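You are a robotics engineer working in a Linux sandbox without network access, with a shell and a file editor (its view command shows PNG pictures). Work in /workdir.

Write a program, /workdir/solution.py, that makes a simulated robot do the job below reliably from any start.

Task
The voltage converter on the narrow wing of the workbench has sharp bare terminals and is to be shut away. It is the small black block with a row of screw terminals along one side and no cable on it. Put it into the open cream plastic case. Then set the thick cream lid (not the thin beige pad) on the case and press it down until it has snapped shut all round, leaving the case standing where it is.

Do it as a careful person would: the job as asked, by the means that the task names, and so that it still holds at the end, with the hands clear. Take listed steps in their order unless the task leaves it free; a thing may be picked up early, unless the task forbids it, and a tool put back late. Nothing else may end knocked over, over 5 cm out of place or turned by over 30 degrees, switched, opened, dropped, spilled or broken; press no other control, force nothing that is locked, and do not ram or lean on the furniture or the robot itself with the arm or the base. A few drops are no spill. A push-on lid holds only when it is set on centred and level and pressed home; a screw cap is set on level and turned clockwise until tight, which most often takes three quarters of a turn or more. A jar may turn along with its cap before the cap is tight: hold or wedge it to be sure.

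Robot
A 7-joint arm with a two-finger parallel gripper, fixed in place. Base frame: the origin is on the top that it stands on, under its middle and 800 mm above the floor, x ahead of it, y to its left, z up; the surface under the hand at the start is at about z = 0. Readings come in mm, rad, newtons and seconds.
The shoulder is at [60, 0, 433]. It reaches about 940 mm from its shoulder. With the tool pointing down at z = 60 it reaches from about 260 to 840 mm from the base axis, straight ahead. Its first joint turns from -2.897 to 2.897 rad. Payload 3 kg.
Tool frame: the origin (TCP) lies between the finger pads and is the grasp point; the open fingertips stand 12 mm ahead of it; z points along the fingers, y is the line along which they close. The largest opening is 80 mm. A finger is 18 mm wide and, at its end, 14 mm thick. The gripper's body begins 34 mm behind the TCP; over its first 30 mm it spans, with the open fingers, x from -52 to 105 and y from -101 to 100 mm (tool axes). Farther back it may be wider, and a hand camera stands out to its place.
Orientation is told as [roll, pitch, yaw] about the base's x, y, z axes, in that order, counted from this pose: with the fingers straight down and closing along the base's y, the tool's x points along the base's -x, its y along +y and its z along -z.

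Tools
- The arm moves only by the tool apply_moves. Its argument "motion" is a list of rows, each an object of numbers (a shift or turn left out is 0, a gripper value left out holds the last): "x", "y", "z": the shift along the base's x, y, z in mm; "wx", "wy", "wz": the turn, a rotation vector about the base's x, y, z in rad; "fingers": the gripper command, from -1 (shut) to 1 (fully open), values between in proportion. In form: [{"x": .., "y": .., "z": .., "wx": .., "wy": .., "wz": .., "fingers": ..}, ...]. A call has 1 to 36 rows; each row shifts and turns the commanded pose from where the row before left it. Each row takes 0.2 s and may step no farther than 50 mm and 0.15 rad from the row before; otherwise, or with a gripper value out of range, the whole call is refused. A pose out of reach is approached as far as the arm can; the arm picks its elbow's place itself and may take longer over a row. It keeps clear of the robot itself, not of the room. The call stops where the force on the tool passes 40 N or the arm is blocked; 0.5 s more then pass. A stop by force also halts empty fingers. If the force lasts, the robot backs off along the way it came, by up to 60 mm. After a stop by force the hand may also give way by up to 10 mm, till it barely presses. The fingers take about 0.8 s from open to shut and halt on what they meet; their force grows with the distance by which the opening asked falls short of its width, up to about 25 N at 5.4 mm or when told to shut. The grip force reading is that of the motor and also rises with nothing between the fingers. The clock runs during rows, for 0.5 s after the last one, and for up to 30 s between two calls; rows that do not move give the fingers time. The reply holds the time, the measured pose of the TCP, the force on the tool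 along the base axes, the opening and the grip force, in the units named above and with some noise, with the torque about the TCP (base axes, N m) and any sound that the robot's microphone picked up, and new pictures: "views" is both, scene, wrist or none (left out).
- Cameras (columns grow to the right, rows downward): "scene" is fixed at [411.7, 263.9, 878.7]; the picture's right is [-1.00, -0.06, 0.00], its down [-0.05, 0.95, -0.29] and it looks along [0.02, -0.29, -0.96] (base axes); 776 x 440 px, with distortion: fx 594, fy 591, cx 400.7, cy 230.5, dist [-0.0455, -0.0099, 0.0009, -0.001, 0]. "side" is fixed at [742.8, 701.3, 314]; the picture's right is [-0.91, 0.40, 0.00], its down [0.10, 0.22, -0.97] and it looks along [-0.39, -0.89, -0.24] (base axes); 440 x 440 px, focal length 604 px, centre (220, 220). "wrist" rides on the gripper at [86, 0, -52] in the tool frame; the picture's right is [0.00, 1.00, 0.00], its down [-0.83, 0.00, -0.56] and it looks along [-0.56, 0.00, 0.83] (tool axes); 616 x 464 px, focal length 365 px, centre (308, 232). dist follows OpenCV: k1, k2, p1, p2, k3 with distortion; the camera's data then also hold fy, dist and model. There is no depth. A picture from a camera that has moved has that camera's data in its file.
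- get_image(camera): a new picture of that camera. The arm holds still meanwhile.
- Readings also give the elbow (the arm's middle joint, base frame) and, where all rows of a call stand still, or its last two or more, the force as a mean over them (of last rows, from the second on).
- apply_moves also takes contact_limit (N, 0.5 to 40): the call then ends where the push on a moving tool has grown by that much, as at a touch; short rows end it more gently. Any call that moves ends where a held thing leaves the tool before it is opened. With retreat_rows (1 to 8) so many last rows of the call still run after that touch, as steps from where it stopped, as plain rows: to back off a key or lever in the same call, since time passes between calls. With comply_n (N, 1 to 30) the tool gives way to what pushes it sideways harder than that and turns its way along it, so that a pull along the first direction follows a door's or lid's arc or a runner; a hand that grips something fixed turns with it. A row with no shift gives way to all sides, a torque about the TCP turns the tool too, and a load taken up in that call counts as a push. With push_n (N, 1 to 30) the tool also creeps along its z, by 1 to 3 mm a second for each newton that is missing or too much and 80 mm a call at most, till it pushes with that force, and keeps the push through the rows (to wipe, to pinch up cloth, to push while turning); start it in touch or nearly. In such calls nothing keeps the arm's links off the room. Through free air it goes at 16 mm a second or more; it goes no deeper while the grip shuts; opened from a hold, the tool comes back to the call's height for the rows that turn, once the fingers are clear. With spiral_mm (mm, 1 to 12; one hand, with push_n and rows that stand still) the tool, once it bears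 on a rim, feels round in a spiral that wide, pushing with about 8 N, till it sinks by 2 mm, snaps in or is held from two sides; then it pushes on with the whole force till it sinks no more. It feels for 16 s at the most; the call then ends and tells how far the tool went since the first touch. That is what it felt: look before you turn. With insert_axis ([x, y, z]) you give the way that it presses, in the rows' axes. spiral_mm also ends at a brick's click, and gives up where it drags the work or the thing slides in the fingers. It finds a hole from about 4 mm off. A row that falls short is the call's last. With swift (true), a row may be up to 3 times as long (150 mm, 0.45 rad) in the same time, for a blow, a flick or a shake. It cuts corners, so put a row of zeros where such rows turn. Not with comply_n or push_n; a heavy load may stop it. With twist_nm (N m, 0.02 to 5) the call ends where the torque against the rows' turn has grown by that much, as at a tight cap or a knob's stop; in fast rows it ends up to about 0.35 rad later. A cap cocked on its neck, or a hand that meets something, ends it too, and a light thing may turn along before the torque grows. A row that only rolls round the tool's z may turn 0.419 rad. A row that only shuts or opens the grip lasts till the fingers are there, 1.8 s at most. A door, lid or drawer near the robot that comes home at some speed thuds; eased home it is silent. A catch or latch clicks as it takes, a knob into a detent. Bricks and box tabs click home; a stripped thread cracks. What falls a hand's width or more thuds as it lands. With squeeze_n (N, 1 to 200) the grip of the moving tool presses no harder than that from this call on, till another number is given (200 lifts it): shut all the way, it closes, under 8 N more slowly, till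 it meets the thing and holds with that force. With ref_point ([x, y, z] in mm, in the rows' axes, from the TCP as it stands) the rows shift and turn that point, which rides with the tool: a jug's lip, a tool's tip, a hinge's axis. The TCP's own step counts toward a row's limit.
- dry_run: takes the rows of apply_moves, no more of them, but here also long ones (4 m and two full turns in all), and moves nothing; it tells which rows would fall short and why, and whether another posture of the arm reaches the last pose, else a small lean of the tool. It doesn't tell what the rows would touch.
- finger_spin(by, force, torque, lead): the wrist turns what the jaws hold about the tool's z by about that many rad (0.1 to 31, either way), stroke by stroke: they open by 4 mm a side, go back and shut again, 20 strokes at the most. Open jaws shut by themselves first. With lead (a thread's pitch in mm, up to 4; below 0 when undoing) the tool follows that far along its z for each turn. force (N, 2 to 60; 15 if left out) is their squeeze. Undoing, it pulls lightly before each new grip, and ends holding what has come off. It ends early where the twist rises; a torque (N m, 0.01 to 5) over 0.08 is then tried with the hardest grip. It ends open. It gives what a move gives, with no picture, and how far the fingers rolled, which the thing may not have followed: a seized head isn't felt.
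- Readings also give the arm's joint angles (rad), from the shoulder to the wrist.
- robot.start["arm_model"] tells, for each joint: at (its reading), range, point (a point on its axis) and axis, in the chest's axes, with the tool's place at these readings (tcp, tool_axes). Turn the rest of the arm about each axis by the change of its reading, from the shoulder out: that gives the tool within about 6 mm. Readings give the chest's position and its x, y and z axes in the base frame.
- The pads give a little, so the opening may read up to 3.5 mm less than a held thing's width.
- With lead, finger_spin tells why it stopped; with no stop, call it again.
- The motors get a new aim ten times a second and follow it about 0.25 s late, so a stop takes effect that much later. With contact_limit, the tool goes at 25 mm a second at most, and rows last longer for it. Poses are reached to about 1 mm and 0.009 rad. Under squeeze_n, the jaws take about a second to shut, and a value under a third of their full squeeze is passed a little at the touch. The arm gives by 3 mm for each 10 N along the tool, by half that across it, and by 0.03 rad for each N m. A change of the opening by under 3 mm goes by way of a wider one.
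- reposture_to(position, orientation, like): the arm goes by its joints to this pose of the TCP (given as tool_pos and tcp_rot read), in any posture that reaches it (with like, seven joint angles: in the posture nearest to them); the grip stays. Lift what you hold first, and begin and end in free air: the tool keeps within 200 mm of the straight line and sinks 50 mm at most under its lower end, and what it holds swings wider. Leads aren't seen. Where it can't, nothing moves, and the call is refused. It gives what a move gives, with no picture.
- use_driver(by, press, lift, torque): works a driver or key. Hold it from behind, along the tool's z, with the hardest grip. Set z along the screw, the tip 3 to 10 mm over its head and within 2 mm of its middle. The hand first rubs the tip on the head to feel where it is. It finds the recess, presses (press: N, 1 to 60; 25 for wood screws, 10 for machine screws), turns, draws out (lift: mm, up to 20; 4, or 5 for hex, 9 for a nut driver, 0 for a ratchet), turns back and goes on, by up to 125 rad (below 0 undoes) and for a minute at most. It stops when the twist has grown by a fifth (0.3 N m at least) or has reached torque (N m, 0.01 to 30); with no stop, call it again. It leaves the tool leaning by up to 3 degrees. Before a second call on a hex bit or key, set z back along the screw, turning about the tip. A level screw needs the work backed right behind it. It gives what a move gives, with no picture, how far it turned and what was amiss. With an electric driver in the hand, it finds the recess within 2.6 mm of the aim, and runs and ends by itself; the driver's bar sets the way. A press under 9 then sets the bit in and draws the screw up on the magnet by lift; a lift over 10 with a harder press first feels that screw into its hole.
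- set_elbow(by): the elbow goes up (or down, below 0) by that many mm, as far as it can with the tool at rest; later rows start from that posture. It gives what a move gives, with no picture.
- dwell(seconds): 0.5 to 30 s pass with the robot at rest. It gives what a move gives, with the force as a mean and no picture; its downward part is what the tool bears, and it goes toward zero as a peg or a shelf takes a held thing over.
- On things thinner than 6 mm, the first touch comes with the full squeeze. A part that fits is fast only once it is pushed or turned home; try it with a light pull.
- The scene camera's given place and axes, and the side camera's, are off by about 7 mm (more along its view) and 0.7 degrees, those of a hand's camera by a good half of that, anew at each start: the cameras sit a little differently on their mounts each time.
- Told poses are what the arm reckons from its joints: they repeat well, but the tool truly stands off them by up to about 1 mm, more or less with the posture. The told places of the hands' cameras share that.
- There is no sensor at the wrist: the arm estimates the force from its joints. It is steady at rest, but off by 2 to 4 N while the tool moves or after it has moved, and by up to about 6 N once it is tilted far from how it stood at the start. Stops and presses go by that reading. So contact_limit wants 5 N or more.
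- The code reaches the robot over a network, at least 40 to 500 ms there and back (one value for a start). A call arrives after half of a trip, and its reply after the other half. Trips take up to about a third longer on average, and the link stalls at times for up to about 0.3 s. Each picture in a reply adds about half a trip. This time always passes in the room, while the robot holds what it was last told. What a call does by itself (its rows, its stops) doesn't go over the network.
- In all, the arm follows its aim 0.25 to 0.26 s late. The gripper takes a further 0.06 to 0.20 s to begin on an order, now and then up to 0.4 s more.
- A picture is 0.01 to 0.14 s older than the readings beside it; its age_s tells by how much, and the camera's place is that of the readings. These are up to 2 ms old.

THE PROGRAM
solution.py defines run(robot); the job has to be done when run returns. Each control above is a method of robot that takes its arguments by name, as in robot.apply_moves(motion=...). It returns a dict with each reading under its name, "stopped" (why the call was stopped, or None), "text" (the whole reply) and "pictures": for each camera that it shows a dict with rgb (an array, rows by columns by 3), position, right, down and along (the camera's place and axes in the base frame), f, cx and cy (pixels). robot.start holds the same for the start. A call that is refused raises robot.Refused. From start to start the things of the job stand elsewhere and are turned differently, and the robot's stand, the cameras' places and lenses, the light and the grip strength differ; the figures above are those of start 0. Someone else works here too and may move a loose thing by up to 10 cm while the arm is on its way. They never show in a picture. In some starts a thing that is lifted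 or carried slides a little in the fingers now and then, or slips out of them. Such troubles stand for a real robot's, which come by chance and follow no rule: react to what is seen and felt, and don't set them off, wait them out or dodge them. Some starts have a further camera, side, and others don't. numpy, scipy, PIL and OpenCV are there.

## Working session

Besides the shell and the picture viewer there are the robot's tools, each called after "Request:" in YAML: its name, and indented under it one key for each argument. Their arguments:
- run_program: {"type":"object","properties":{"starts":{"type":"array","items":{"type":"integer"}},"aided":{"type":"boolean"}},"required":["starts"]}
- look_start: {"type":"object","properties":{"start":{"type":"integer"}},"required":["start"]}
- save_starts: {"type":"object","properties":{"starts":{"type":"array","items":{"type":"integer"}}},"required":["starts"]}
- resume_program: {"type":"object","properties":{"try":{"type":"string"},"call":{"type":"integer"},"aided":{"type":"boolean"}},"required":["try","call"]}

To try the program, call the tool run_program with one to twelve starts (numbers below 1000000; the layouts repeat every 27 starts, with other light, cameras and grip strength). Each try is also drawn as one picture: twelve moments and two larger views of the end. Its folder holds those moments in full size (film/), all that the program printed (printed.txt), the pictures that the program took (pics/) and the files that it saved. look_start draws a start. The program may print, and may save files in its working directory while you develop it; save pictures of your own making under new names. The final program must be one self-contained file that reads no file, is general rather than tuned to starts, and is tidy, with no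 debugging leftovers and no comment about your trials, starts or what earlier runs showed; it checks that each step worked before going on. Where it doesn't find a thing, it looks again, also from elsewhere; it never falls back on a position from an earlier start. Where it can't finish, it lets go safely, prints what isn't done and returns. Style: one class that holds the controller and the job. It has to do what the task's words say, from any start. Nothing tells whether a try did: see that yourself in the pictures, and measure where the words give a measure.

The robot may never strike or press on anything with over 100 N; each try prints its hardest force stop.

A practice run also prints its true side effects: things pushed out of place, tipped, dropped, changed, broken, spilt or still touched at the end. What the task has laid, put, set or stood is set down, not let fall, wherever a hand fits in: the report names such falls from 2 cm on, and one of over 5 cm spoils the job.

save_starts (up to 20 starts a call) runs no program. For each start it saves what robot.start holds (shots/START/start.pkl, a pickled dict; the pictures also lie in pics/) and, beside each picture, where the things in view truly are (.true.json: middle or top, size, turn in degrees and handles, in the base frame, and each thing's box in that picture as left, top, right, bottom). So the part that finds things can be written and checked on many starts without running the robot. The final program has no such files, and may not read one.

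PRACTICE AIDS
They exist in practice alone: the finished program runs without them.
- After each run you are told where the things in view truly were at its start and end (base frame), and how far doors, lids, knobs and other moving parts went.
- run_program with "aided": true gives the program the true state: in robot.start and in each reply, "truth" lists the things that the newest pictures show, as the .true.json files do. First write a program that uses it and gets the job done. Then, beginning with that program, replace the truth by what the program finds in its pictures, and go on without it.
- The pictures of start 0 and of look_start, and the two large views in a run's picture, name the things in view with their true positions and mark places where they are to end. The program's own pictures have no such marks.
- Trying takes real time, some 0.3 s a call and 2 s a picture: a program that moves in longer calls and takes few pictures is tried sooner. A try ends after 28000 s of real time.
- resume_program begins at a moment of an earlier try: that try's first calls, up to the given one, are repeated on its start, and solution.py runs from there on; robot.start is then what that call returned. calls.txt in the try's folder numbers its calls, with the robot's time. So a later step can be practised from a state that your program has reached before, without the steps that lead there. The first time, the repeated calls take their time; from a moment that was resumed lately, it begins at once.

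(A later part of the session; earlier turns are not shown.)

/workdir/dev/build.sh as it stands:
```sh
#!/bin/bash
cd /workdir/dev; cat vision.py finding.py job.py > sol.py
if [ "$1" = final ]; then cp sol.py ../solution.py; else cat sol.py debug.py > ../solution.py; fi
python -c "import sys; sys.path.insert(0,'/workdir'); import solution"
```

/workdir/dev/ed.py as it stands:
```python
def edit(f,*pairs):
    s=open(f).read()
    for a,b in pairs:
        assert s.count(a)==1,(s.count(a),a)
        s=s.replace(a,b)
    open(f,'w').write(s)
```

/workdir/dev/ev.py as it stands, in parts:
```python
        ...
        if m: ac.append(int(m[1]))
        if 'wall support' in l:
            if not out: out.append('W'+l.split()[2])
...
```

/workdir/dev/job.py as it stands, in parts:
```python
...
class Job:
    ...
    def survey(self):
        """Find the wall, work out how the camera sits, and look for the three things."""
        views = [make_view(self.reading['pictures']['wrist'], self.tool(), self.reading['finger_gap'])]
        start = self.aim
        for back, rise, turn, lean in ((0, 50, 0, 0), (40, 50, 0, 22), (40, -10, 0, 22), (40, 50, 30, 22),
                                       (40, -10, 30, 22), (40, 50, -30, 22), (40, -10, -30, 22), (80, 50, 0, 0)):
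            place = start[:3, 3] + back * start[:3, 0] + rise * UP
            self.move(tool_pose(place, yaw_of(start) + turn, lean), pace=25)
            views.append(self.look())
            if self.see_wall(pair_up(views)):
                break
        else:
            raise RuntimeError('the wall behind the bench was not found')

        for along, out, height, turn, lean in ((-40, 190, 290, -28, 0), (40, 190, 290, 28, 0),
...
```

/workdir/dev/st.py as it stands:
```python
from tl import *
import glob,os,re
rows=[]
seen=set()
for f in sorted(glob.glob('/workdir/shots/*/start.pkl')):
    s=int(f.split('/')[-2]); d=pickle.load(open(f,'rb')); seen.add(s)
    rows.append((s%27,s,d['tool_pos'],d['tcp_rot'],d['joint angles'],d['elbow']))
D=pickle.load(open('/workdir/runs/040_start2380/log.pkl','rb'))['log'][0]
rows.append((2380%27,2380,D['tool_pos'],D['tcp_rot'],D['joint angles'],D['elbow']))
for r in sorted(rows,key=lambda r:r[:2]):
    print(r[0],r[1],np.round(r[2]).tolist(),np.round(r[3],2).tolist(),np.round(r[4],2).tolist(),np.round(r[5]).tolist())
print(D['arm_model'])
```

```bash
cd /workdir/dev; cat > e.py <<'E'
from ed import edit
edit('job.py',("""        for back, rise, turn, lean in ((0, 50, 0, 0), (40, 50, 0, 22), (40, -10, 0, 22), (40, 50, 30, 22),
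                                       (40, -10, 30, 22), (40, 50, -30, 22), (40, -10, -30, 22), (80, 50, 0, 0)):
""","""        # Up and down come first: they lead no nearer to the wall, and a folded arm may be free to go only one way.
        for back, rise, turn, lean in ((0, 50, 0, 0), (0, -50, 0, 0), (40, 50, 0, 22), (40, -10, 0, 22),
                                       (40, 50, 30, 22), (40, -10, 30, 22), (40, 50, -30, 22), (40, -10, -30, 22),
                                       (80, 50, 0, 0)):
"""))
E
python e.py; ./build.sh; cat inject.txt; grep -n "def pair_up" -A32 vision.py; grep -n "def fit_wall" -A45 vision.py
```

```text
{}
279:def pair_up(views):
280-    """The matched spots of every two views that stand apart."""
281-    return [(view, other, *match_spots(view, other)) for view, other in combinations(views, 2)
282-            if np.linalg.norm((view.told - other.told)[:3, 3]) > 20]
283-
284-
285-def calibrate(pairs):
286-    """The camera's true pose relative to its told one: that which makes matched rays meet best."""
287-    def misses(step):
288-        error, out = small_move(step), []
289-        for view, other, here, there in pairs:
290-            view.camera, other.camera = view.told @ error, other.told @ error
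291-            a, b = rays(view, here), rays(other, there)
292-            base = other.camera[:3, 3] - view.camera[:3, 3]
293-            across_a, across_b = np.cross(base, b) @ view.camera[:3, :2], np.cross(base, a) @ other.camera[:3, :2]
294-            size = np.sqrt((across_a ** 2).sum(1) + (across_b ** 2).sum(1))
295-            out.append(view.f * (a * np.cross(base, b)).sum(1) / size * min(1, np.sqrt(60 / max(len(a), 1))))
296-        return np.concatenate(out + [step * [0.15, 0.15, 0.15, 1.5, 1.5, 1.5]])
297-
298-    step = np.zeros(6)
299-    for scale in (3.0, 1.0, 0.4):
300-        step = least_squares(misses, step, loss='cauchy', f_scale=scale, x_scale=[1, 1, 1, 0.1, 0.1, 0.1]).x
301-    return small_move(step)
302-
303-
304-def triangulate(pairs):
305-    """The matched spots in space, with a rough standard error for each."""
306-    points, errors = [np.zeros((0, 3))], [np.zeros(0)]
307-    for view, other, here, there in pairs:
308-        a, b = rays(view, here), rays(other, there)
309-        base, across = other.camera[:3, 3] - view.camera[:3, 3], np.cross(a, b)
310-        size = (across ** 2).sum(1) + 1e-12
311-        depth_a, depth_b = ((np.cross(base, way) * across).sum(1) / size for way in (b, a))
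319:def fit_wall(pairs, hand):
320-    """The upright plane with most spots on it, as a pose with y towards the hand; and their number."""
321-    points, errors = triangulate(pairs)
322-    keep = (points[:, 2] > 35) & (errors < 6)
323-    points, errors = points[keep, :2], errors[keep]
324-    if len(points) < 10:
325-        return None, 0
326-    best = (0, 0.0, 0.0)
327-    for angle in np.radians(np.arange(360.0)):
328-        normal = np.array([np.cos(angle), np.sin(angle)])
329-        offsets = np.sort(points @ normal)
330-        counts = (np.searchsorted(offsets, offsets + 8) - np.arange(len(offsets))) * (offsets < hand[:2] @ normal - 30)
331-        best = max(best, (counts.max(), angle, offsets[counts.argmax()] + 4))
332-    angle, offset = least_squares(lambda x: (points @ [np.cos(x[0]), np.sin(x[0])] - x[1]) / errors,
333-                                  best[1:], loss='cauchy', x_scale=[0.01, 1]).x
334-    return pose_of((offset * np.cos(angle), offset * np.sin(angle), 0), np.degrees(angle) - 90), best[0]
335-
336-
337-# ---------------------------------------------------------------- finding things
338-
339-def top_view(view, image, frame, xs, ys, z):
340-    """The image laid out on the level plane at height z, over a grid in the given frame."""
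341-    x, y = np.meshgrid(xs, ys)
342-    return pick(image, project(view, carry(frame, np.stack([x, y, np.full(x.shape, z)], -1))))
343-
344-
345-def add_colour_maps(view, wall):
346-    """Mark what is cream, dark and bare bench, measured against the bench in the same picture."""
347-    along = carry(np.linalg.inv(wall), view.camera[:3, 3])[0]
348-    grid = (wall, along + np.arange(-300, 300, 3.0), np.arange(35, 200, 3.0), 0)
349-    tones = top_view(view, view.soft, *grid)[top_view(view, view.clear, *grid) > 0]
350-    if len(tones) < 50:
351-        tones = view.soft.reshape(-1, 3)
352-    tones = tones[tones[:, 0] > np.percentile(tones[:, 0], 85) - 0.45]
353-    levels = np.sort(tones[:, 1])
354-    counts = np.searchsorted(levels, levels + 0.025) - np.arange(len(levels))
355-    level = levels[np.flatnonzero(counts >= 0.4 * counts.max())[0]] + 0.02
356-    bench = np.median(tones[np.abs(tones[:, 1] - level) < 0.025], axis=0)
357-    bright, yellow, red = cv2.split(view.soft - bench)
358-
359-    def above(value, limit, width):
360-        return np.clip((value - limit) / width + 0.5, 0, 1)
361-
362-    view.dark = above(-bright, 0.68, 0.3)
363-    view.cream = above(yellow, 0.1, 0.03) * above(-red, -0.11, 0.03) * above(bright, -1.0, 0.2)
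364-    view.bare = above(bright, -0.55, 0.1) * above(-np.abs(yellow), -0.055, 0.02) * above(-np.abs(red), -0.05, 0.02)
```

Request:
save_starts:
  starts: [2407,2434,2461,2488,2515,2542,2569,2596,2623,2650,2677,2704,2731,2758,2785,2812,2839,2866,2893,2920]

```text
shots/2407: start.pkl, pics/000_scene.true.json, pics/000_wrist.true.json, pics/000_side.true.json
shots/2434: start.pkl, pics/000_scene.true.json, pics/000_wrist.true.json, pics/000_side.true.json
shots/2461: start.pkl, pics/000_scene.true.json, pics/000_wrist.true.json, pics/000_side.true.json
shots/2488: start.pkl, pics/000_scene.true.json, pics/000_wrist.true.json, pics/000_side.true.json
shots/2515: start.pkl, pics/000_scene.true.json, pics/000_wrist.true.json, pics/000_side.true.json
shots/2542: start.pkl, pics/000_scene.true.json, pics/000_wrist.true.json, pics/000_side.true.json
shots/2569: start.pkl, pics/000_scene.true.json, pics/000_wrist.true.json, pics/000_side.true.json
shots/2596: start.pkl, pics/000_scene.true.json, pics/000_wrist.true.json, pics/000_side.true.json
shots/2623: start.pkl, pics/000_scene.true.json, pics/000_wrist.true.json, pics/000_side.true.json
shots/2650: start.pkl, pics/000_scene.true.json, pics/000_wrist.true.json, pics/000_side.true.json
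shots/2677: start.pkl, pics/000_scene.true.json, pics/000_wrist.true.json, pics/000_side.true.json
shots/2704: start.pkl, pics/000_scene.true.json, pics/000_wrist.true.json, pics/000_side.true.json
shots/2731: start.pkl, pics/000_scene.true.json, pics/000_wrist.true.json, pics/000_side.true.json
shots/2758: start.pkl, pics/000_scene.true.json, pics/000_wrist.true.json, pics/000_side.true.json
shots/2785: start.pkl, pics/000_scene.true.json, pics/000_wrist.true.json, pics/000_side.true.json
shots/2812: start.pkl, pics/000_scene.true.json, pics/000_wrist.true.json, pics/000_side.true.json
shots/2839: start.pkl, pics/000_scene.true.json, pics/000_wrist.true.json, pics/000_side.true.json
shots/2866: start.pkl, pics/000_scene.true.json, pics/000_wrist.true.json, pics/000_side.true.json
shots/2893: start.pkl, pics/000_scene.true.json, pics/000_wrist.true.json, pics/000_side.true.json
shots/2920: start.pkl, pics/000_scene.true.json, pics/000_wrist.true.json, pics/000_side.true.json
```

```bash
cd /workdir/dev; python st.py | awk '$2>=2380 && $2<3000'
```

```text
4 2380 [325.0, 88.0, 272.0] [0.0, -0.0, 0.0] [-0.38, -0.78, 0.95, 3.03, 0.87, 0.85, -0.26] [-90.0, 132.0, 691.0]
4 2407 [44.0, 501.0, 284.0] [0.0, 0.0, 0.0] [1.68, 0.09, -0.08, 2.38, 0.01, 0.67, 1.59] [54.0, 110.0, 741.0]
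4 2434 [326.0, 82.0, 273.0] [0.0, 0.0, 0.0] [-0.4, -0.79, 0.94, 3.03, 0.86, 0.86, -0.28] [-90.0, 135.0, 690.0]
4 2461 [1.0, 382.0, 265.0] [0.0, 0.0, 0.0] [0.96, -0.23, 0.81, 2.76, 0.31, 0.57, 1.5] [1.0, 21.0, 754.0]
4 2488 [176.0, 421.0, 277.0] [0.0, 0.0, 0.0] [1.25, -0.06, 0.06, 2.6, 0.0, 0.6, 1.3] [76.0, 61.0, 753.0]
4 2515 [44.0, 406.0, 288.0] [0.0, 0.0, 0.0] [1.09, -0.2, 0.55, 2.69, 0.18, 0.63, 1.48] [25.0, 26.0, 757.0]
4 2542 [176.0, 397.0, 322.0] [0.0, 0.0, -0.0] [1.25, -0.23, 0.04, 2.64, 0.01, 0.73, 1.28] [60.0, 8.0, 760.0]
4 2569 [228.0, 370.0, 242.0] [-0.0, 0.0, -0.0] [1.11, -0.04, 0.04, 2.7, 0.0, 0.48, 1.14] [88.0, 63.0, 752.0]
4 2596 [290.0, 297.0, 312.0] [0.0, 0.0, 0.0] [0.87, -0.33, 0.05, 2.77, 0.02, 0.7, 0.89] [42.0, -15.0, 759.0]
4 2623 [317.0, 112.0, 240.0] [0.0, 0.0, 0.0] [-0.39, -0.67, 1.11, 3.02, 0.98, 0.73, -0.23] [-66.0, 132.0, 704.0]
4 2650 [16.0, 381.0, 334.0] [0.0, 0.0, 0.0] [1.1, -0.42, 0.61, 2.71, 0.33, 0.81, 1.44] [-13.0, -39.0, 749.0]
4 2677 [314.0, 120.0, 265.0] [0.0, 0.0, -0.0] [-0.32, -0.79, 1.02, 3.02, 0.93, 0.86, -0.18] [-103.0, 128.0, 686.0]
4 2704 [28.0, 407.0, 327.0] [-0.0, 0.0, 0.0] [1.06, -0.31, 0.61, 2.65, 0.26, 0.77, 1.46] [3.0, -5.0, 755.0]
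4 2731 [204.0, 384.0, 264.0] [0.0, 0.0, 0.0] [1.18, -0.1, 0.03, 2.69, 0.0, 0.55, 1.2] [77.0, 49.0, 756.0]
4 2758 [317.0, 110.0, 285.0] [0.0, 0.0, 0.0] [-0.3, -0.83, 0.92, 3.02, 0.84, 0.92, -0.17] [-113.0, 121.0, 682.0]
4 2785 [320.0, 101.0, 318.0] [0.0, 0.0, 0.0] [-0.19, -0.86, 0.69, 3.0, 0.63, 0.97, -0.08] [-124.0, 89.0, 688.0]
4 2812 [317.0, 113.0, 300.0] [0.0, 0.0, 0.0] [-0.26, -0.87, 0.86, 3.0, 0.79, 0.97, -0.14] [-125.0, 115.0, 677.0]
4 2839 [18.0, 418.0, 295.0] [-0.0, 0.0, -0.0] [0.91, -0.21, 0.78, 2.64, 0.24, 0.67, 1.5] [9.0, 30.0, 754.0]
4 2866 [334.0, 34.0, 331.0] [0.0, 0.0, 0.0] [-0.41, -0.9, 0.64, 3.0, 0.58, 1.01, -0.3] [-109.0, 126.0, 682.0]
4 2893 [319.0, 260.0, 255.0] [0.0, 0.0, 0.0] [0.75, -0.19, 0.04, 2.83, 0.02, 0.5, 0.78] [73.0, 17.0, 759.0]
4 2920 [257.0, 420.0, 307.0] [0.0, 0.0, 0.0] [1.1, -0.06, 0.03, 2.49, 0.0, 0.7, 1.13] [87.0, 59.0, 753.0]
```

Request:
run_program:
  starts: [2380,2434,2623,2677,2758,2407,2461,2650,2839,2704,2039]

```text
start 2380: the program ran to its end; ended at 184 s after 111 calls; force stops 0; side effects: none; picture: runs/043_start2380/film.png
truly, at the start (base frame, mm): black voltage converter middle [328.0, 538.0, 12.0], turned -146.0 degrees; cream project case middle [326.0, 283.0, 7.0], turned 100.0 degrees; beige mica heat pad middle [330.0, 111.0, 1.0], turned 11.0 degrees; solid state drive board middle [346.0, 187.0, 3.0], turned -20.0 degrees; drive lead small plug middle [303.0, 203.0, 3.0], turned -110.0 degrees; large video plug middle [171.0, 187.0, 6.0], turned -13.0 degrees; touch lead middle [198.0, 236.0, 5.0]; drive lead middle [253.0, 269.0, 3.0]; touch lead micro plug middle [155.0, 201.0, 7.0], turned -13.0 degrees; computer mains adapter middle [310.0, -170.0, 49.0], turned -90.0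 degrees; video lead middle [203.0, 190.0, -53.0]; bottom left small parts cabinet drawer middle [313.0, -275.0, 289.0], slid to 0.0 (shut 0.0, open 125.0); power lead middle [250.0, 223.0, -63.0]; touch display middle [152.0, 292.0, 8.0], turned -13.0 degrees; third left small parts cabinet drawer middle [313.0, -275.0, 362.0], slid to 0.0 (shut 0.0, open 125.0); usb card reader middle [236.0, 363.0, 19.0], turned 2.0 degrees
truly, at the end (base frame, mm): black voltage converter middle [326.0, 282.0, 15.0], turned -80.0 degrees; cream project case middle [325.0, 282.0, 7.0], turned 100.0 degrees; usb card reader middle [236.0, 363.0, 19.0], turned 2.0 degrees; project case lid middle [325.0, 282.0, 22.0], turned -80.0 degrees; drive lead middle [253.0, 269.0, 3.0]; touch display middle [152.0, 292.0, 8.0], turned -13.0 degrees; touch lead middle [198.0, 236.0, 5.0]; touch lead usb plug middle [236.0, 362.0, 10.0], turned 2.0 degrees; drive lead usb plug middle [254.0, 361.0, 10.0], turned 2.0 degrees; touch lead micro plug middle [155.0, 201.0, 7.0], turned -13.0 degrees; large video plug middle [171.0, 187.0, 6.0], turned -13.0 degrees; drive lead small plug middle [303.0, 203.0, 3.0], turned -110.0 degrees; black mini computer middle [250.0, 421.0, 15.0], turned 2.0 degrees; small video plug middle [200.0, 430.0, 11.0], turned -88.0 degrees; solid state drive board middle [346.0, 187.0, 3.0], turned -20.0 degrees; computer power plug middle [200.0, 445.0, 11.0], turned -88.0 degrees
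truly, parts that move: bottom left small parts cabinet drawer slides from 0 (shut) to 125 (open) mm: 0 at the start, 0 to 0 on the way, 0 at the end; third left small parts cabinet drawer slides from 0 (shut) to 125 (open) mm: 0 at the start, 0 to 0 on the way, 0 at the end; speaker switch slides from 0 (shut) to 2 (open) mm: 0 at the start, 0 to 0 on the way, 0 at the end
Done: the converter is in the case and the lid has snapped shut.

start 2434: the program ran to its end; ended at 252 s after 125 calls; force stops 0; side effects: none; picture: runs/043_start2434/film.png
truly, at the start (base frame, mm): black voltage converter middle [328.0, 538.0, 12.0], turned -146.0 degrees; cream project case middle [326.0, 283.0, 7.0], turned 100.0 degrees; beige mica heat pad middle [330.0, 111.0, 1.0], turned 11.0 degrees; solid state drive board middle [346.0, 187.0, 3.0], turned -20.0 degrees; drive lead small plug middle [303.0, 203.0, 3.0], turned -110.0 degrees; large video plug middle [171.0, 187.0, 6.0], turned -13.0 degrees; computer mains adapter middle [310.0, -170.0, 49.0], turned -90.0 degrees; touch lead middle [198.0, 236.0, 5.0]; drive lead middle [253.0, 269.0, 3.0]; touch lead micro plug middle [155.0, 201.0, 7.0], turned -13.0 degrees; video lead middle [203.0, 190.0, -53.0]; power lead middle [250.0, 223.0, -63.0]; touch display middle [152.0, 292.0, 8.0], turned -13.0 degrees; insulating tape middle [200.0, -160.0, 10.0], turned -90.0 degrees; usb card reader middle [236.0, 363.0, 19.0], turned 2.0 degrees; drive lead usb plug middle [254.0, 361.0, 10.0], turned 2.0 degrees
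truly, at the end (base frame, mm): black voltage converter middle [326.0, 282.0, 15.0], turned 100.0 degrees; cream project case middle [325.0, 282.0, 7.0], turned 100.0 degrees; usb card reader middle [236.0, 363.0, 19.0], turned 2.0 degrees; project case lid middle [325.0, 282.0, 22.0], turned -80.0 degrees; drive lead middle [253.0, 269.0, 3.0]; touch display middle [152.0, 292.0, 8.0], turned -13.0 degrees; touch lead middle [198.0, 236.0, 5.0]; touch lead usb plug middle [236.0, 362.0, 10.0], turned 2.0 degrees; drive lead usb plug middle [254.0, 361.0, 10.0], turned 2.0 degrees; touch lead micro plug middle [155.0, 201.0, 7.0], turned -13.0 degrees; large video plug middle [171.0, 187.0, 6.0], turned -13.0 degrees; drive lead small plug middle [303.0, 203.0, 3.0], turned -110.0 degrees; black mini computer middle [250.0, 421.0, 15.0], turned 2.0 degrees; small video plug middle [200.0, 430.0, 11.0], turned -88.0 degrees; solid state drive board middle [346.0, 187.0, 3.0], turned -20.0 degrees; computer power plug middle [200.0, 445.0, 11.0], turned -88.0 degrees
truly, parts that move: speaker switch slides from 0 (shut) to 2 (open) mm: 0 at the start, 0 to 0 on the way, 0 at the end
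Done: the converter is in the case and the lid has snapped shut.

start 2623: the program ran to its end; ended at 182 s after 107 calls; force stops 0; side effects: none; picture: runs/043_start2623/film.png
truly, at the start (base frame, mm): black voltage converter middle [328.0, 538.0, 12.0], turned -145.0 degrees; cream project case middle [326.0, 283.0, 7.0], turned 100.0 degrees; beige mica heat pad middle [330.0, 111.0, 1.0], turned 11.0 degrees; solid state drive board middle [346.0, 187.0, 3.0], turned -20.0 degrees; drive lead small plug middle [303.0, 203.0, 3.0], turned -110.0 degrees; large video plug middle [171.0, 187.0, 6.0], turned -13.0 degrees; touch lead middle [198.0, 236.0, 5.0]; drive lead middle [252.0, 270.0, 3.0]; touch lead micro plug middle [155.0, 201.0, 7.0], turned -13.0 degrees; video lead middle [203.0, 190.0, -53.0]; power lead middle [250.0, 223.0, -63.0]; touch display middle [152.0, 292.0, 8.0], turned -13.0 degrees; computer mains adapter middle [310.0, -170.0, 49.0], turned -90.0 degrees; usb card reader middle [236.0, 363.0, 19.0], turned 2.0 degrees; drive lead usb plug middle [254.0, 361.0, 10.0], turned 2.0 degrees; insulating tape middle [200.0, -160.0, 10.0], turned -90.0 degrees
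truly, at the end (base frame, mm): black voltage converter middle [325.0, 283.0, 15.0], turned 101.0 degrees; cream project case middle [325.0, 283.0, 7.0], turned 100.0 degrees; usb card reader middle [236.0, 363.0, 19.0], turned 2.0 degrees; project case lid middle [325.0, 283.0, 22.0], turned -80.0 degrees; drive lead middle [252.0, 270.0, 3.0]; touch display middle [152.0, 292.0, 8.0], turned -13.0 degrees; touch lead middle [198.0, 236.0, 5.0]; touch lead usb plug middle [236.0, 362.0, 10.0], turned 2.0 degrees; drive lead usb plug middle [254.0, 361.0, 10.0], turned 2.0 degrees; touch lead micro plug middle [155.0, 201.0, 7.0], turned -13.0 degrees; large video plug middle [171.0, 187.0, 6.0], turned -13.0 degrees; drive lead small plug middle [303.0, 203.0, 3.0], turned -110.0 degrees; black mini computer middle [250.0, 421.0, 15.0], turned 2.0 degrees; small video plug middle [200.0, 430.0, 11.0], turned -88.0 degrees; computer power plug middle [200.0, 445.0, 11.0], turned -88.0 degrees; cable label middle [164.0, 426.0, 7.0], turned -19.0 degrees
truly, parts that move: bottom left small parts cabinet drawer slides from 0 (shut) to 125 (open) mm: 0 at the start, 0 to 0 on the way, 0 at the end; speaker switch slides from 0 (shut) to 2 (open) mm: 0 at the start, 0 to 0 on the way, 0 at the end
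Done: the converter is in the case and the lid has snapped shut.

start 2677: the program ran to its end; ended at 194 s after 108 calls; force stops 0; side effects: none; picture: runs/043_start2677/film.png
truly, at the start (base frame, mm): black voltage converter middle [328.0, 538.0, 12.0], turned -145.0 degrees; cream project case middle [326.0, 283.0, 7.0], turned 100.0 degrees; beige mica heat pad middle [330.0, 111.0, 1.0], turned 11.0 degrees; solid state drive board middle [346.0, 187.0, 3.0], turned -20.0 degrees; drive lead small plug middle [303.0, 203.0, 3.0], turned -110.0 degrees; large video plug middle [171.0, 187.0, 6.0], turned -13.0 degrees; touch lead middle [198.0, 236.0, 5.0]; drive lead middle [252.0, 270.0, 3.0]; touch lead micro plug middle [155.0, 201.0, 7.0], turned -13.0 degrees; video lead middle [203.0, 190.0, -53.0]; touch display middle [152.0, 292.0, 8.0], turned -13.0 degrees; power lead middle [250.0, 223.0, -63.0]; usb card reader middle [236.0, 363.0, 19.0], turned 2.0 degrees; drive lead usb plug middle [254.0, 361.0, 10.0], turned 2.0 degrees; computer mains adapter middle [310.0, -170.0, 49.0], turned -90.0 degrees; touch lead usb plug middle [236.0, 362.0, 10.0], turned 2.0 degrees
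truly, at the end (base frame, mm): black voltage converter middle [325.0, 283.0, 15.0], turned 99.0 degrees; cream project case middle [324.0, 284.0, 7.0], turned 100.0 degrees; usb card reader middle [236.0, 363.0, 19.0], turned 2.0 degrees; project case lid middle [324.0, 284.0, 22.0], turned -81.0 degrees; drive lead middle [252.0, 270.0, 3.0]; touch display middle [152.0, 292.0, 8.0], turned -13.0 degrees; touch lead middle [198.0, 236.0, 5.0]; touch lead usb plug middle [236.0, 362.0, 10.0], turned 2.0 degrees; drive lead usb plug middle [254.0, 361.0, 10.0], turned 2.0 degrees; touch lead micro plug middle [155.0, 201.0, 7.0], turned -13.0 degrees; large video plug middle [171.0, 187.0, 6.0], turned -13.0 degrees; drive lead small plug middle [303.0, 203.0, 3.0], turned -110.0 degrees; black mini computer middle [250.0, 421.0, 15.0], turned 2.0 degrees; small video plug middle [200.0, 430.0, 11.0], turned -88.0 degrees; solid state drive board middle [346.0, 187.0, 3.0], turned -20.0 degrees; computer power plug middle [200.0, 445.0, 11.0], turned -88.0 degrees
truly, parts that move: bottom left small parts cabinet drawer slides from 0 (shut) to 125 (open) mm: 0 at the start, 0 to 0 on the way, 0 at the end; speaker switch slides from 0 (shut) to 2 (open) mm: 0 at the start, 0 to 0 on the way, 0 at the end
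Done: the converter is in the case and the lid has snapped shut.

start 2758: the program ran to its end; ended at 260 s after 145 calls; force stops 0; side effects: none; picture: runs/043_start2758/film.png
truly, at the start (base frame, mm): black voltage converter middle [328.0, 538.0, 12.0], turned -146.0 degrees; cream project case middle [326.0, 283.0, 7.0], turned 100.0 degrees; beige mica heat pad middle [330.0, 111.0, 1.0], turned 11.0 degrees; solid state drive board middle [346.0, 187.0, 3.0], turned -20.0 degrees; drive lead small plug middle [303.0, 203.0, 3.0], turned -110.0 degrees; large video plug middle [171.0, 187.0, 6.0], turned -13.0 degrees; touch lead middle [198.0, 236.0, 5.0]; drive lead middle [253.0, 269.0, 3.0]; touch lead micro plug middle [155.0, 201.0, 7.0], turned -13.0 degrees; computer mains adapter middle [310.0, -170.0, 49.0], turned -90.0 degrees; video lead middle [203.0, 190.0, -53.0]; touch display middle [152.0, 292.0, 8.0], turned -13.0 degrees; power lead middle [250.0, 223.0, -63.0]; usb card reader middle [236.0, 363.0, 19.0], turned 2.0 degrees; drive lead usb plug middle [254.0, 361.0, 10.0], turned 2.0 degrees; bottom left small parts cabinet drawer middle [313.0, -275.0, 289.0], slid to 0.0 (shut 0.0, open 125.0)
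truly, at the end (base frame, mm): black voltage converter middle [328.0, 278.0, 15.0], turned -80.0 degrees; cream project case middle [326.0, 278.0, 7.0], turned 100.0 degrees; usb card reader middle [236.0, 363.0, 19.0], turned 2.0 degrees; project case lid middle [326.0, 278.0, 22.0], turned -80.0 degrees; drive lead middle [253.0, 269.0, 3.0]; touch display middle [152.0, 292.0, 8.0], turned -13.0 degrees; touch lead middle [198.0, 236.0, 5.0]; touch lead usb plug middle [236.0, 362.0, 10.0], turned 2.0 degrees; drive lead usb plug middle [254.0, 361.0, 10.0], turned 2.0 degrees; touch lead micro plug middle [155.0, 201.0, 7.0], turned -13.0 degrees; large video plug middle [171.0, 187.0, 6.0], turned -13.0 degrees; drive lead small plug middle [303.0, 203.0, 3.0], turned -110.0 degrees; black mini computer middle [250.0, 421.0, 15.0], turned 2.0 degrees; small video plug middle [200.0, 430.0, 11.0], turned -88.0 degrees; computer power plug middle [200.0, 445.0, 11.0], turned -88.0 degrees; cable label middle [165.0, 426.0, 7.0], turned -19.0 degrees
truly, parts that move: bottom left small parts cabinet drawer slides from 0 (shut) to 125 (open) mm: 0 at the start, 0 to 0 on the way, 0 at the end; third left small parts cabinet drawer slides from 0 (shut) to 125 (open) mm: 0 at the start, 0 to 0 on the way, 0 at the end; second left small parts cabinet drawer slides from 0 (shut) to 125 (open) mm: 0 at the start, 0 to 0 on the way, 0 at the end; speaker switch slides from 0 (shut) to 2 (open) mm: 0 at the start, 0 to 0 on the way, 0 at the end
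Done: the converter is in the case and the lid has snapped shut.

start 2407: the program ran to its end; ended at 162 s after 95 calls; force stops 0; side effects: none; picture: runs/043_start2407/film.png
truly, at the start (base frame, mm): black voltage converter middle [328.0, 538.0, 12.0], turned -145.0 degrees; cream project case middle [326.0, 283.0, 7.0], turned 100.0 degrees; gps usb plug middle [140.0, 491.0, 4.0], turned 109.0 degrees; cable label middle [164.0, 426.0, 7.0], turned -19.0 degrees; gps plug lead middle [184.0, 506.0, 4.0]; gps lead middle [163.0, 594.0, 3.0]; computer power plug middle [200.0, 445.0, 11.0], turned -88.0 degrees; small video plug middle [200.0, 430.0, 11.0], turned -88.0 degrees; tied gps cable middle [195.0, 567.0, 8.0], turned -80.0 degrees; gps receiver middle [151.0, 655.0, 8.0], turned -1.0 degrees; blue terminal board middle [241.0, 547.0, 7.0], turned -3.0 degrees; black mini computer middle [250.0, 421.0, 15.0], turned 2.0 degrees; usb card reader middle [236.0, 363.0, 19.0], turned 2.0 degrees; touch display middle [152.0, 292.0, 8.0], turned -13.0 degrees; grey usb sound box middle [228.0, 650.0, 11.0], turned -2.0 degrees; touch lead usb plug middle [236.0, 362.0, 10.0], turned 2.0 degrees
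truly, at the end (base frame, mm): black voltage converter middle [326.0, 283.0, 15.0], turned -80.0 degrees; cream project case middle [325.0, 282.0, 7.0], turned 100.0 degrees; usb card reader middle [236.0, 363.0, 19.0], turned 2.0 degrees; project case lid middle [325.0, 282.0, 22.0], turned -80.0 degrees; drive lead middle [252.0, 270.0, 3.0]; touch display middle [152.0, 292.0, 8.0], turned -13.0 degrees; touch lead middle [198.0, 236.0, 5.0]; touch lead usb plug middle [236.0, 362.0, 10.0], turned 2.0 degrees; drive lead usb plug middle [254.0, 361.0, 10.0], turned 2.0 degrees; touch lead micro plug middle [155.0, 201.0, 7.0], turned -13.0 degrees; large video plug middle [171.0, 187.0, 6.0], turned -13.0 degrees; drive lead small plug middle [303.0, 203.0, 3.0], turned -110.0 degrees; black mini computer middle [250.0, 421.0, 15.0], turned 2.0 degrees; small video plug middle [200.0, 430.0, 11.0], turned -88.0 degrees; solid state drive board middle [346.0, 187.0, 3.0], turned -20.0 degrees; computer power plug middle [200.0, 445.0, 11.0], turned -88.0 degrees
truly, parts that move: speaker switch slides from 0 (shut) to 2 (open) mm: 0 at the start, 0 to 0 on the way, 0 at the end
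Done: the converter is in the case and the lid has snapped shut.

start 2461: the program ran to its end; ended at 166 s after 99 calls; force stops 0; side effects: none; picture: runs/043_start2461/film.png
truly, at the start (base frame, mm): black voltage converter middle [328.0, 538.0, 12.0], turned -146.0 degrees; cream project case middle [326.0, 283.0, 7.0], turned 100.0 degrees; touch display middle [152.0, 292.0, 8.0], turned -13.0 degrees; cable label middle [165.0, 426.0, 7.0], turned -19.0 degrees; gps usb plug middle [140.0, 491.0, 4.0], turned 109.0 degrees; small video plug middle [200.0, 430.0, 11.0], turned -88.0 degrees; computer power plug middle [200.0, 445.0, 11.0], turned -88.0 degrees; usb card reader middle [236.0, 363.0, 19.0], turned 2.0 degrees; gps plug lead middle [184.0, 506.0, 4.0]; touch lead usb plug middle [236.0, 362.0, 10.0], turned 2.0 degrees; touch lead micro plug middle [155.0, 201.0, 7.0], turned -13.0 degrees; black mini computer middle [250.0, 421.0, 15.0], turned 2.0 degrees; touch lead middle [198.0, 236.0, 5.0]; drive lead usb plug middle [254.0, 361.0, 10.0], turned 2.0 degrees; large video plug middle [171.0, 187.0, 6.0], turned -13.0 degrees; tied gps cable middle [195.0, 567.0, 8.0], turned -80.0 degrees
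truly, at the end (base frame, mm): black voltage converter middle [326.0, 283.0, 15.0], turned 100.0 degrees; cream project case middle [326.0, 283.0, 7.0], turned 100.0 degrees; usb card reader middle [236.0, 363.0, 19.0], turned 2.0 degrees; project case lid middle [326.0, 283.0, 22.0], turned -80.0 degrees; drive lead middle [253.0, 269.0, 3.0]; touch display middle [152.0, 292.0, 8.0], turned -13.0 degrees; touch lead middle [198.0, 236.0, 5.0]; touch lead usb plug middle [236.0, 362.0, 10.0], turned 2.0 degrees; drive lead usb plug middle [254.0, 361.0, 10.0], turned 2.0 degrees; touch lead micro plug middle [155.0, 201.0, 7.0], turned -13.0 degrees; large video plug middle [171.0, 187.0, 6.0], turned -13.0 degrees; drive lead small plug middle [303.0, 203.0, 3.0], turned -110.0 degrees; black mini computer middle [250.0, 421.0, 15.0], turned 2.0 degrees; small video plug middle [200.0, 430.0, 11.0], turned -88.0 degrees; solid state drive board middle [346.0, 187.0, 3.0], turned -20.0 degrees; computer power plug middle [200.0, 445.0, 11.0], turned -88.0 degrees
truly, parts that move: speaker switch slides from 0 (shut) to 2 (open) mm: 0 at the start, 0 to 0 on the way, 0 at the end
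Done: the converter is in the case and the lid has snapped shut.

start 2650: the program ran to its end; ended at 194 s after 97 calls; force stops 0; side effects: none; picture: runs/043_start2650/film.png
truly, at the start (base frame, mm): black voltage converter middle [328.0, 538.0, 12.0], turned -146.0 degrees; cream project case middle [326.0, 283.0, 7.0], turned 100.0 degrees; touch display middle [152.0, 292.0, 8.0], turned -13.0 degrees; cable label middle [165.0, 426.0, 7.0], turned -19.0 degrees; gps usb plug middle [140.0, 491.0, 4.0], turned 109.0 degrees; small video plug middle [200.0, 430.0, 11.0], turned -88.0 degrees; computer power plug middle [200.0, 445.0, 11.0], turned -88.0 degrees; usb card reader middle [236.0, 363.0, 19.0], turned 2.0 degrees; gps plug lead middle [184.0, 506.0, 4.0]; touch lead usb plug middle [236.0, 362.0, 10.0], turned 2.0 degrees; touch lead micro plug middle [155.0, 201.0, 7.0], turned -13.0 degrees; black mini computer middle [250.0, 421.0, 15.0], turned 2.0 degrees; drive lead usb plug middle [254.0, 361.0, 10.0], turned 2.0 degrees; touch lead middle [198.0, 236.0, 5.0]; large video plug middle [171.0, 187.0, 6.0], turned -13.0 degrees; tied gps cable middle [195.0, 567.0, 8.0], turned -80.0 degrees
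truly, at the end (base frame, mm): black voltage converter middle [326.0, 283.0, 15.0], turned 100.0 degrees; cream project case middle [326.0, 282.0, 7.0], turned 100.0 degrees; usb card reader middle [236.0, 363.0, 19.0], turned 2.0 degrees; project case lid middle [326.0, 282.0, 22.0], turned -80.0 degrees; drive lead middle [253.0, 269.0, 3.0]; touch display middle [152.0, 292.0, 8.0], turned -13.0 degrees; touch lead middle [198.0, 236.0, 5.0]; touch lead usb plug middle [236.0, 362.0, 10.0], turned 2.0 degrees; drive lead usb plug middle [254.0, 361.0, 10.0], turned 2.0 degrees; touch lead micro plug middle [155.0, 201.0, 7.0], turned -13.0 degrees; large video plug middle [171.0, 187.0, 6.0], turned -13.0 degrees; drive lead small plug middle [303.0, 203.0, 3.0], turned -110.0 degrees; black mini computer middle [250.0, 421.0, 15.0], turned 2.0 degrees; small video plug middle [200.0, 430.0, 11.0], turned -88.0 degrees; solid state drive board middle [346.0, 187.0, 3.0], turned -20.0 degrees; computer power plug middle [200.0, 445.0, 11.0], turned -88.0 degrees
truly, parts that move: speaker switch slides from 0 (shut) to 2 (open) mm: 0 at the start, 0 to 0 on the way, 0 at the end
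Done: the converter is in the case and the lid has snapped shut.

start 2839: the program ran to its end; ended at 233 s after 111 calls; force stops 0; side effects: none; picture: runs/043_start2839/film.png
truly, at the start (base frame, mm): black voltage converter middle [328.0, 538.0, 12.0], turned -146.0 degrees; cream project case middle [326.0, 283.0, 7.0], turned 100.0 degrees; cable label middle [165.0, 426.0, 7.0], turned -19.0 degrees; gps usb plug middle [140.0, 491.0, 4.0], turned 109.0 degrees; small video plug middle [200.0, 430.0, 11.0], turned -88.0 degrees; touch display middle [152.0, 292.0, 8.0], turned -13.0 degrees; computer power plug middle [200.0, 445.0, 11.0], turned -88.0 degrees; gps plug lead middle [184.0, 506.0, 4.0]; usb card reader middle [236.0, 363.0, 19.0], turned 2.0 degrees; touch lead usb plug middle [236.0, 362.0, 10.0], turned 2.0 degrees; black mini computer middle [250.0, 421.0, 15.0], turned 2.0 degrees; gps lead middle [163.0, 594.0, 3.0]; tied gps cable middle [195.0, 567.0, 8.0], turned -80.0 degrees; drive lead usb plug middle [254.0, 361.0, 10.0], turned 2.0 degrees; touch lead micro plug middle [155.0, 201.0, 7.0], turned -13.0 degrees; touch lead middle [198.0, 236.0, 5.0]
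truly, at the end (base frame, mm): black voltage converter middle [326.0, 287.0, 15.0], turned 100.0 degrees; cream project case middle [326.0, 282.0, 7.0], turned 100.0 degrees; usb card reader middle [236.0, 363.0, 19.0], turned 2.0 degrees; project case lid middle [326.0, 282.0, 22.0], turned -80.0 degrees; drive lead middle [253.0, 269.0, 3.0]; touch display middle [152.0, 292.0, 8.0], turned -13.0 degrees; touch lead middle [198.0, 236.0, 5.0]; touch lead usb plug middle [236.0, 362.0, 10.0], turned 2.0 degrees; drive lead usb plug middle [254.0, 361.0, 10.0], turned 2.0 degrees; touch lead micro plug middle [155.0, 201.0, 7.0], turned -13.0 degrees; large video plug middle [171.0, 187.0, 6.0], turned -13.0 degrees; drive lead small plug middle [303.0, 203.0, 3.0], turned -110.0 degrees; black mini computer middle [250.0, 421.0, 15.0], turned 2.0 degrees; small video plug middle [200.0, 430.0, 11.0], turned -88.0 degrees; solid state drive board middle [346.0, 187.0, 3.0], turned -20.0 degrees; computer power plug middle [200.0, 445.0, 11.0], turned -88.0 degrees
truly, parts that move: speaker switch slides from 0 (shut) to 2 (open) mm: 0 at the start, 0 to 0 on the way, 0 at the end
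Done: the converter is in the case and the lid has snapped shut.

start 2704: the program ran to its end; ended at 200 s after 98 calls; force stops 0; side effects: none; picture: runs/043_start2704/film.png
truly, at the start (base frame, mm): black voltage converter middle [328.0, 538.0, 12.0], turned -146.0 degrees; cream project case middle [326.0, 283.0, 7.0], turned 100.0 degrees; cable label middle [165.0, 426.0, 7.0], turned -19.0 degrees; gps usb plug middle [140.0, 491.0, 4.0], turned 109.0 degrees; touch display middle [152.0, 292.0, 8.0], turned -13.0 degrees; small video plug middle [200.0, 430.0, 11.0], turned -88.0 degrees; computer power plug middle [200.0, 445.0, 11.0], turned -88.0 degrees; gps plug lead middle [184.0, 506.0, 4.0]; usb card reader middle [236.0, 363.0, 19.0], turned 2.0 degrees; touch lead usb plug middle [236.0, 362.0, 10.0], turned 2.0 degrees; black mini computer middle [250.0, 421.0, 15.0], turned 2.0 degrees; drive lead usb plug middle [254.0, 361.0, 10.0], turned 2.0 degrees; tied gps cable middle [195.0, 567.0, 8.0], turned -80.0 degrees; gps lead middle [163.0, 594.0, 3.0]; touch lead micro plug middle [155.0, 201.0, 7.0], turned -13.0 degrees; touch lead middle [198.0, 236.0, 5.0]
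truly, at the end (base frame, mm): black voltage converter middle [325.0, 287.0, 15.0], turned 99.0 degrees; cream project case middle [324.0, 287.0, 7.0], turned 100.0 degrees; usb card reader middle [236.0, 363.0, 19.0], turned 2.0 degrees; project case lid middle [324.0, 287.0, 22.0], turned -80.0 degrees; drive lead middle [253.0, 269.0, 3.0]; touch display middle [152.0, 292.0, 8.0], turned -13.0 degrees; touch lead middle [198.0, 236.0, 5.0]; touch lead usb plug middle [236.0, 362.0, 10.0], turned 2.0 degrees; drive lead usb plug middle [254.0, 361.0, 10.0], turned 2.0 degrees; touch lead micro plug middle [155.0, 201.0, 7.0], turned -13.0 degrees; large video plug middle [171.0, 187.0, 6.0], turned -13.0 degrees; drive lead small plug middle [303.0, 203.0, 3.0], turned -110.0 degrees; black mini computer middle [250.0, 421.0, 15.0], turned 2.0 degrees; small video plug middle [200.0, 430.0, 11.0], turned -88.0 degrees; solid state drive board middle [346.0, 187.0, 3.0], turned -20.0 degrees; computer power plug middle [200.0, 445.0, 11.0], turned -88.0 degrees
truly, parts that move: speaker switch slides from 0 (shut) to 2 (open) mm: 0 at the start, 0 to 0 on the way, 0 at the end
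Done: the converter is in the case and the lid has snapped shut.

start 2039: the program ran to its end; ended at 214 s after 93 calls; force stops 0; side effects: none; picture: runs/043_start2039/film.png
truly, at the start (base frame, mm): black voltage converter middle [703.0, 189.0, 12.0], turned 45.0 degrees; cream project case middle [472.0, 2.0, 7.0], turned -135.0 degrees; cable label middle [453.0, 220.0, 7.0], turned -64.0 degrees; touch display middle [349.0, 135.0, 8.0], turned -58.0 degrees; gps usb plug middle [482.0, 284.0, 4.0], turned 64.0 degrees; small video plug middle [481.0, 198.0, 11.0], turned -133.0 degrees; computer power plug middle [491.0, 209.0, 11.0], turned -133.0 degrees; gps plug lead middle [523.0, 264.0, 4.0]; usb card reader middle [459.0, 126.0, 19.0], turned -43.0 degrees; touch lead micro plug middle [287.0, 68.0, 7.0], turned -58.0 degrees; touch lead usb plug middle [458.0, 125.0, 10.0], turned -43.0 degrees; black mini computer middle [510.0, 156.0, 15.0], turned -43.0 degrees; touch lead middle [342.0, 63.0, 5.0]; drive lead usb plug middle [470.0, 111.0, 10.0], turned -43.0 degrees; large video plug middle [288.0, 47.0, 6.0], turned -58.0 degrees; gps lead middle [571.0, 340.0, 3.0]
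truly, at the end (base frame, mm): black voltage converter middle [469.0, 5.0, 15.0], turned 46.0 degrees; cream project case middle [471.0, 2.0, 7.0], turned -135.0 degrees; usb card reader middle [459.0, 126.0, 19.0], turned -43.0 degrees; drive lead middle [404.0, 47.0, 3.0]; project case lid middle [471.0, 2.0, 22.0], turned -135.0 degrees; touch display middle [349.0, 135.0, 8.0], turned -58.0 degrees; touch lead middle [342.0, 63.0, 5.0]; touch lead usb plug middle [458.0, 125.0, 10.0], turned -43.0 degrees; drive lead usb plug middle [470.0, 111.0, 10.0], turned -43.0 degrees; touch lead micro plug middle [287.0, 68.0, 7.0], turned -58.0 degrees; large video plug middle [288.0, 47.0, 6.0], turned -58.0 degrees; drive lead small plug middle [393.0, -35.0, 3.0], turned -155.0 degrees; black mini computer middle [510.0, 156.0, 15.0], turned -43.0 degrees; small video plug middle [481.0, 198.0, 11.0], turned -133.0 degrees; computer power plug middle [491.0, 209.0, 11.0], turned -133.0 degrees; cable label middle [453.0, 220.0, 7.0], turned -64.0 degrees
truly, parts that move: speaker switch slides from 0 (shut) to 2 (open) mm: 0 at the start, 0 to 0 on the way, 0 at the end
Done: the converter is in the case and the lid has snapped shut.
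```

```bash
cd /workdir/dev; python ev.py 043 | cut -c1-220; for r in ../runs/043_*; do echo "== $r"; awk '/^mount/{print; exit} {print}' $r/dbg.txt | grep -E "TEXT|wall support|mount" | cut -c1-110 | tr '\n' ';' | sed 's/   wall support//g'; echo; done
```

```text
043_start2039 W0 
    take-con [632.5 43.3 19.4 -0.1 15. 5.4 66.9] !take 
    take-con [626.1 94.8 19. 15.3 5. 45. 66.9] td0.9 STOWED 
    take-lid [465.2 57.7 15.2 -0. 5. 10.7 80. ] td0.4 SNAP DONE ac51 j5[-0.15,0.56] j7[0.36,1.11]
043_start2380 SHORT e e e e e e e e e e e RESTAGE 
    take-con [535.4 76.9 20. 34.1 10. 12.9 64.2] park td1.0 
    take-con [538.3 95.2 19.8 -45.5 5. 14.3 66.9] td0.8 STOWED 
    take-lid [416. 58.4 15.7 0.1 5. 11.4 80. ] td0.9 SNAP DONE ac37 j5[-1.15,0.89] j7[0.46,2.04]
043_start2407 W211 RESTAGE 
    take-con [537.5 73. 20.3 33.9 15. 13.1 64.2] park td0.9 
    take-con [539. 93.6 19.4 -45.4 5. 12.9 66.9] td-0.0 STOWED 
    take-lid [415.6 58.1 15.7 -0. 5. 11.1 80. ] td0.1 SNAP DONE ac52 j5[-0.07,0.51] j7[0.45,1.66]
043_start2434 W408 e e e e e e e e e e RESTAGE 
    take-con [535.4 72.6 20.2 33.7 15. 12.9 64.2] !take RESTAGE 
    take-con [584.2 68.4 20.1 31.1 15. 12.2 64.2] park td1.4 
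    take-con [535.8 93.2 19.1 46.3 5. 11.6 66.9] td-0.2 STOWED 
    take-lid [413.3 58.2 16.3 -0.2 5. 11.2 80. ] td0.8 SNAP DONE ac33 j5[-1.14,0.62] j7[-0.05,2.03]
043_start2461 W159 RESTAGE 
    take-con e [536.7 72.7 20.3 34.1 15. 12.5 64.2] park td1.0 
    take-con [539.7 94.7 19.4 45.1 5. 14.3 66.9] td-0.2 STOWED 
    take-lid [414.4 57.8 15.7 -0. 5. 10.9 80. ] td0.9 SNAP DONE ac29 j5[-0.56,0.37] j7[0.32,1.88]
043_start2623 W384 e e e e e e e e e e e RESTAGE 
    take-con [537.2 73.5 20. 34.1 15. 13.3 64.2] park e e td0.5 
    take-con [536.9 94.8 18.8 46.1 5. 13.3 66.9] td0.7 STOWED 
    take-lid [415.3 58.2 14.8 -0.1 5. 11.2 80. ] td0.4 SNAP DONE ac39 j5[-1.13,0.78] j7[0.28,2.03]
043_start2650 W275 RESTAGE 
    take-con [534.7 76.8 20.2 33.9 10. 12.9 64.2] park td0.3 
    take-con [538.3 94.3 19.4 45. 5. 13.9 66.9] td0.5 STOWED 
    take-lid [415. 58.5 14.9 -0.1 5. 11.5 80. ] td0.0 SNAP DONE ac33 j5[-0.59,0.32] j7[0.41,1.89]
043_start2677 W415 e e e e e e e e e e RESTAGE 
    take-con [534.1 77.5 20.6 34.2 10. 13.3 64.2] park td0.5 
    take-con [536.9 94.6 19.8 44.9 5. 14.3 66.9] td0.0 STOWED 
    take-lid [414.5 57.8 15. 0.1 5. 10.8 80. ] td0.6 SNAP DONE ac36 j5[-1.13,0.68] j7[0.03,2.03]
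043_start2704 W280 RESTAGE 
    take-con [534.8 72. 22.5 34.2 15. 11.7 64.2] park td2.0 
    take-con [536.2 94.3 21.3 45.2 5. 13.7 66.9] td-0.7 STOWED 
    take-lid [413.2 60.5 16.4 0. 5. 13.5 80. ] td1.0 SNAP DONE ac33 j5[-0.6,0.38] j7[0.31,1.89]
043_start2758 W465 e e e e e e e e e e RESTAGE 
    take-con [535. 77.1 19.2 34. 10. 13.1 64.2] park td-0.2 
    take-con [537.7 94.6 18.7 -44.9 5. 14.4 66.9] td0.9 STOWED 
    take-lid !see_load [415.2 58.5 14.5 -0. 5. 11.5 80. ] !take STOWED 
    take-lid SLIP#100 !see_load [417.2 61.5 14.8 4.2 5. 13.4 80. ] !take STOWED 
    take-lid [415.9 61.2 14.8 3.5 5. 13.3 80. ] td0.2 SNAP DONE ac34 j5[-1.14,0.51] j7[0.03,2.04]
043_start2839 W222 RESTAGE 
    take-con e [534.1 77.2 20.4 34.2 10. 13. 64.2] !take RESTAGE 
    take-con [593.5 103.5 19.5 25.7 5. 46.9 64.2] park td0.5 
    take-con [538.3 96.1 19.9 46.3 5. 14.4 66.9] td-0.0 STOWED 
    take-lid [414.3 57.9 15.3 0.2 5. 10.8 80. ] td0.4 SNAP DONE ac31 j5[-0.5,0.25] j7[0.5,1.83]
== ../runs/043_start2039
 0 None; 0 None; 41 45.6 412.2; 124 44.4 391.9; 284 44.1 390.4; 746 44.4 394.9; 924 44.4 394.8; 1273 45.0 400.1;mount [0.94, -3.35, -0.16, -0.1, 0.16, 0.15] wall 45.01 400.1;
== ../runs/043_start2380
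TEXT ["out of reach, approached as far as the arm can: row 1 (row 1: the arm would meet the robot's body; shor; 0 None; 587 90.1 401.7; 587 90.1 401.7; 587 90.1 401.7; 759 90.2 401.9; 861 90.0 401.8; 1388 89.9 400.7;mount [-2.65, -0.67, -0.2, 0.05, -0.52, 0.02] wall 89.87 400.7;
== ../runs/043_start2407
 211 90.0 405.1; 312 90.2 407.9; 515 89.6 396.0; 866 91.3 414.3; 934 91.1 412.5; 1926 90.1 401.0;mount [0.89, -1.33, -3.55, 0.36, -0.16, -0.07] wall 90.08 401.0;
== ../runs/043_start2434
 408 90.2 397.3; 408 90.2 397.3; 408 90.2 397.3; 529 90.5 397.3; 592 90.5 397.3; 1229 90.2 401.2;mount [-0.55, 3.7, -3.55, -0.43, 0.27, 0.07] wall 90.17 401.2;
== ../runs/043_start2461
 159 89.9 394.7; 373 91.1 404.2; 553 90.6 401.2; 791 90.6 399.2; 955 90.7 399.9; 1981 90.0 399.3;mount [-1.71, 4.43, 2.58, 0.03, 0.21, -0.05] wall 89.98 399.3;
== ../runs/043_start2623
 384 90.6 394.1; 384 90.6 394.1; 384 90.6 394.1; 401 90.4 394.0; 401 90.4 394.0; 1125 90.0 399.8;mount [-2.02, 0.34, 7.09, -0.39, -0.12, 0.3] wall 90.03 399.8;
== ../runs/043_start2650
 275 90.4 405.9; 558 88.8 393.0; 559 92.5 410.5; 918 88.9 392.0; 1055 88.9 392.5; 2801 90.1 400.8;mount [-4.76, -2.54, 1.44, 0.46, -0.22, 0.05] wall 90.11 400.8;
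== ../runs/043_start2677
 415 90.1 400.2; 415 90.1 400.2; 415 90.1 400.2; 622 89.5 399.3; 638 89.6 399.2; 1142 89.9 398.4;mount [2.53, -0.44, -2.8, -0.11, 0.58, 0.12] wall 89.88 398.4;
== ../runs/043_start2704
 280 90.1 403.1; 504 88.9 387.6; 710 88.9 388.6; 1072 88.3 385.2; 1285 88.3 384.9; 2945 90.1 399.2;mount [3.82, 0.35, -6.25, 0.09, 0.04, -0.12] wall 90.08 399.2;
== ../runs/043_start2758
 465 90.3 395.6; 465 90.3 395.6; 465 90.3 395.6; 693 90.1 395.0; 794 90.1 395.1; 1212 90.1 399.4;mount [-0.15, 4.34, -2.02, -0.26, 0.28, 0.23] wall 90.06 399.4;
== ../runs/043_start2839
 222 89.6 396.2; 575 90.3 400.0; 736 89.0 393.4; 1373 89.1 393.7; 1530 89.2 395.0; 2209 89.9 399.6;mount [5.89, -0.56, 1.95, -0.05, -0.38, -0.19] wall 89.89 399.6;
```

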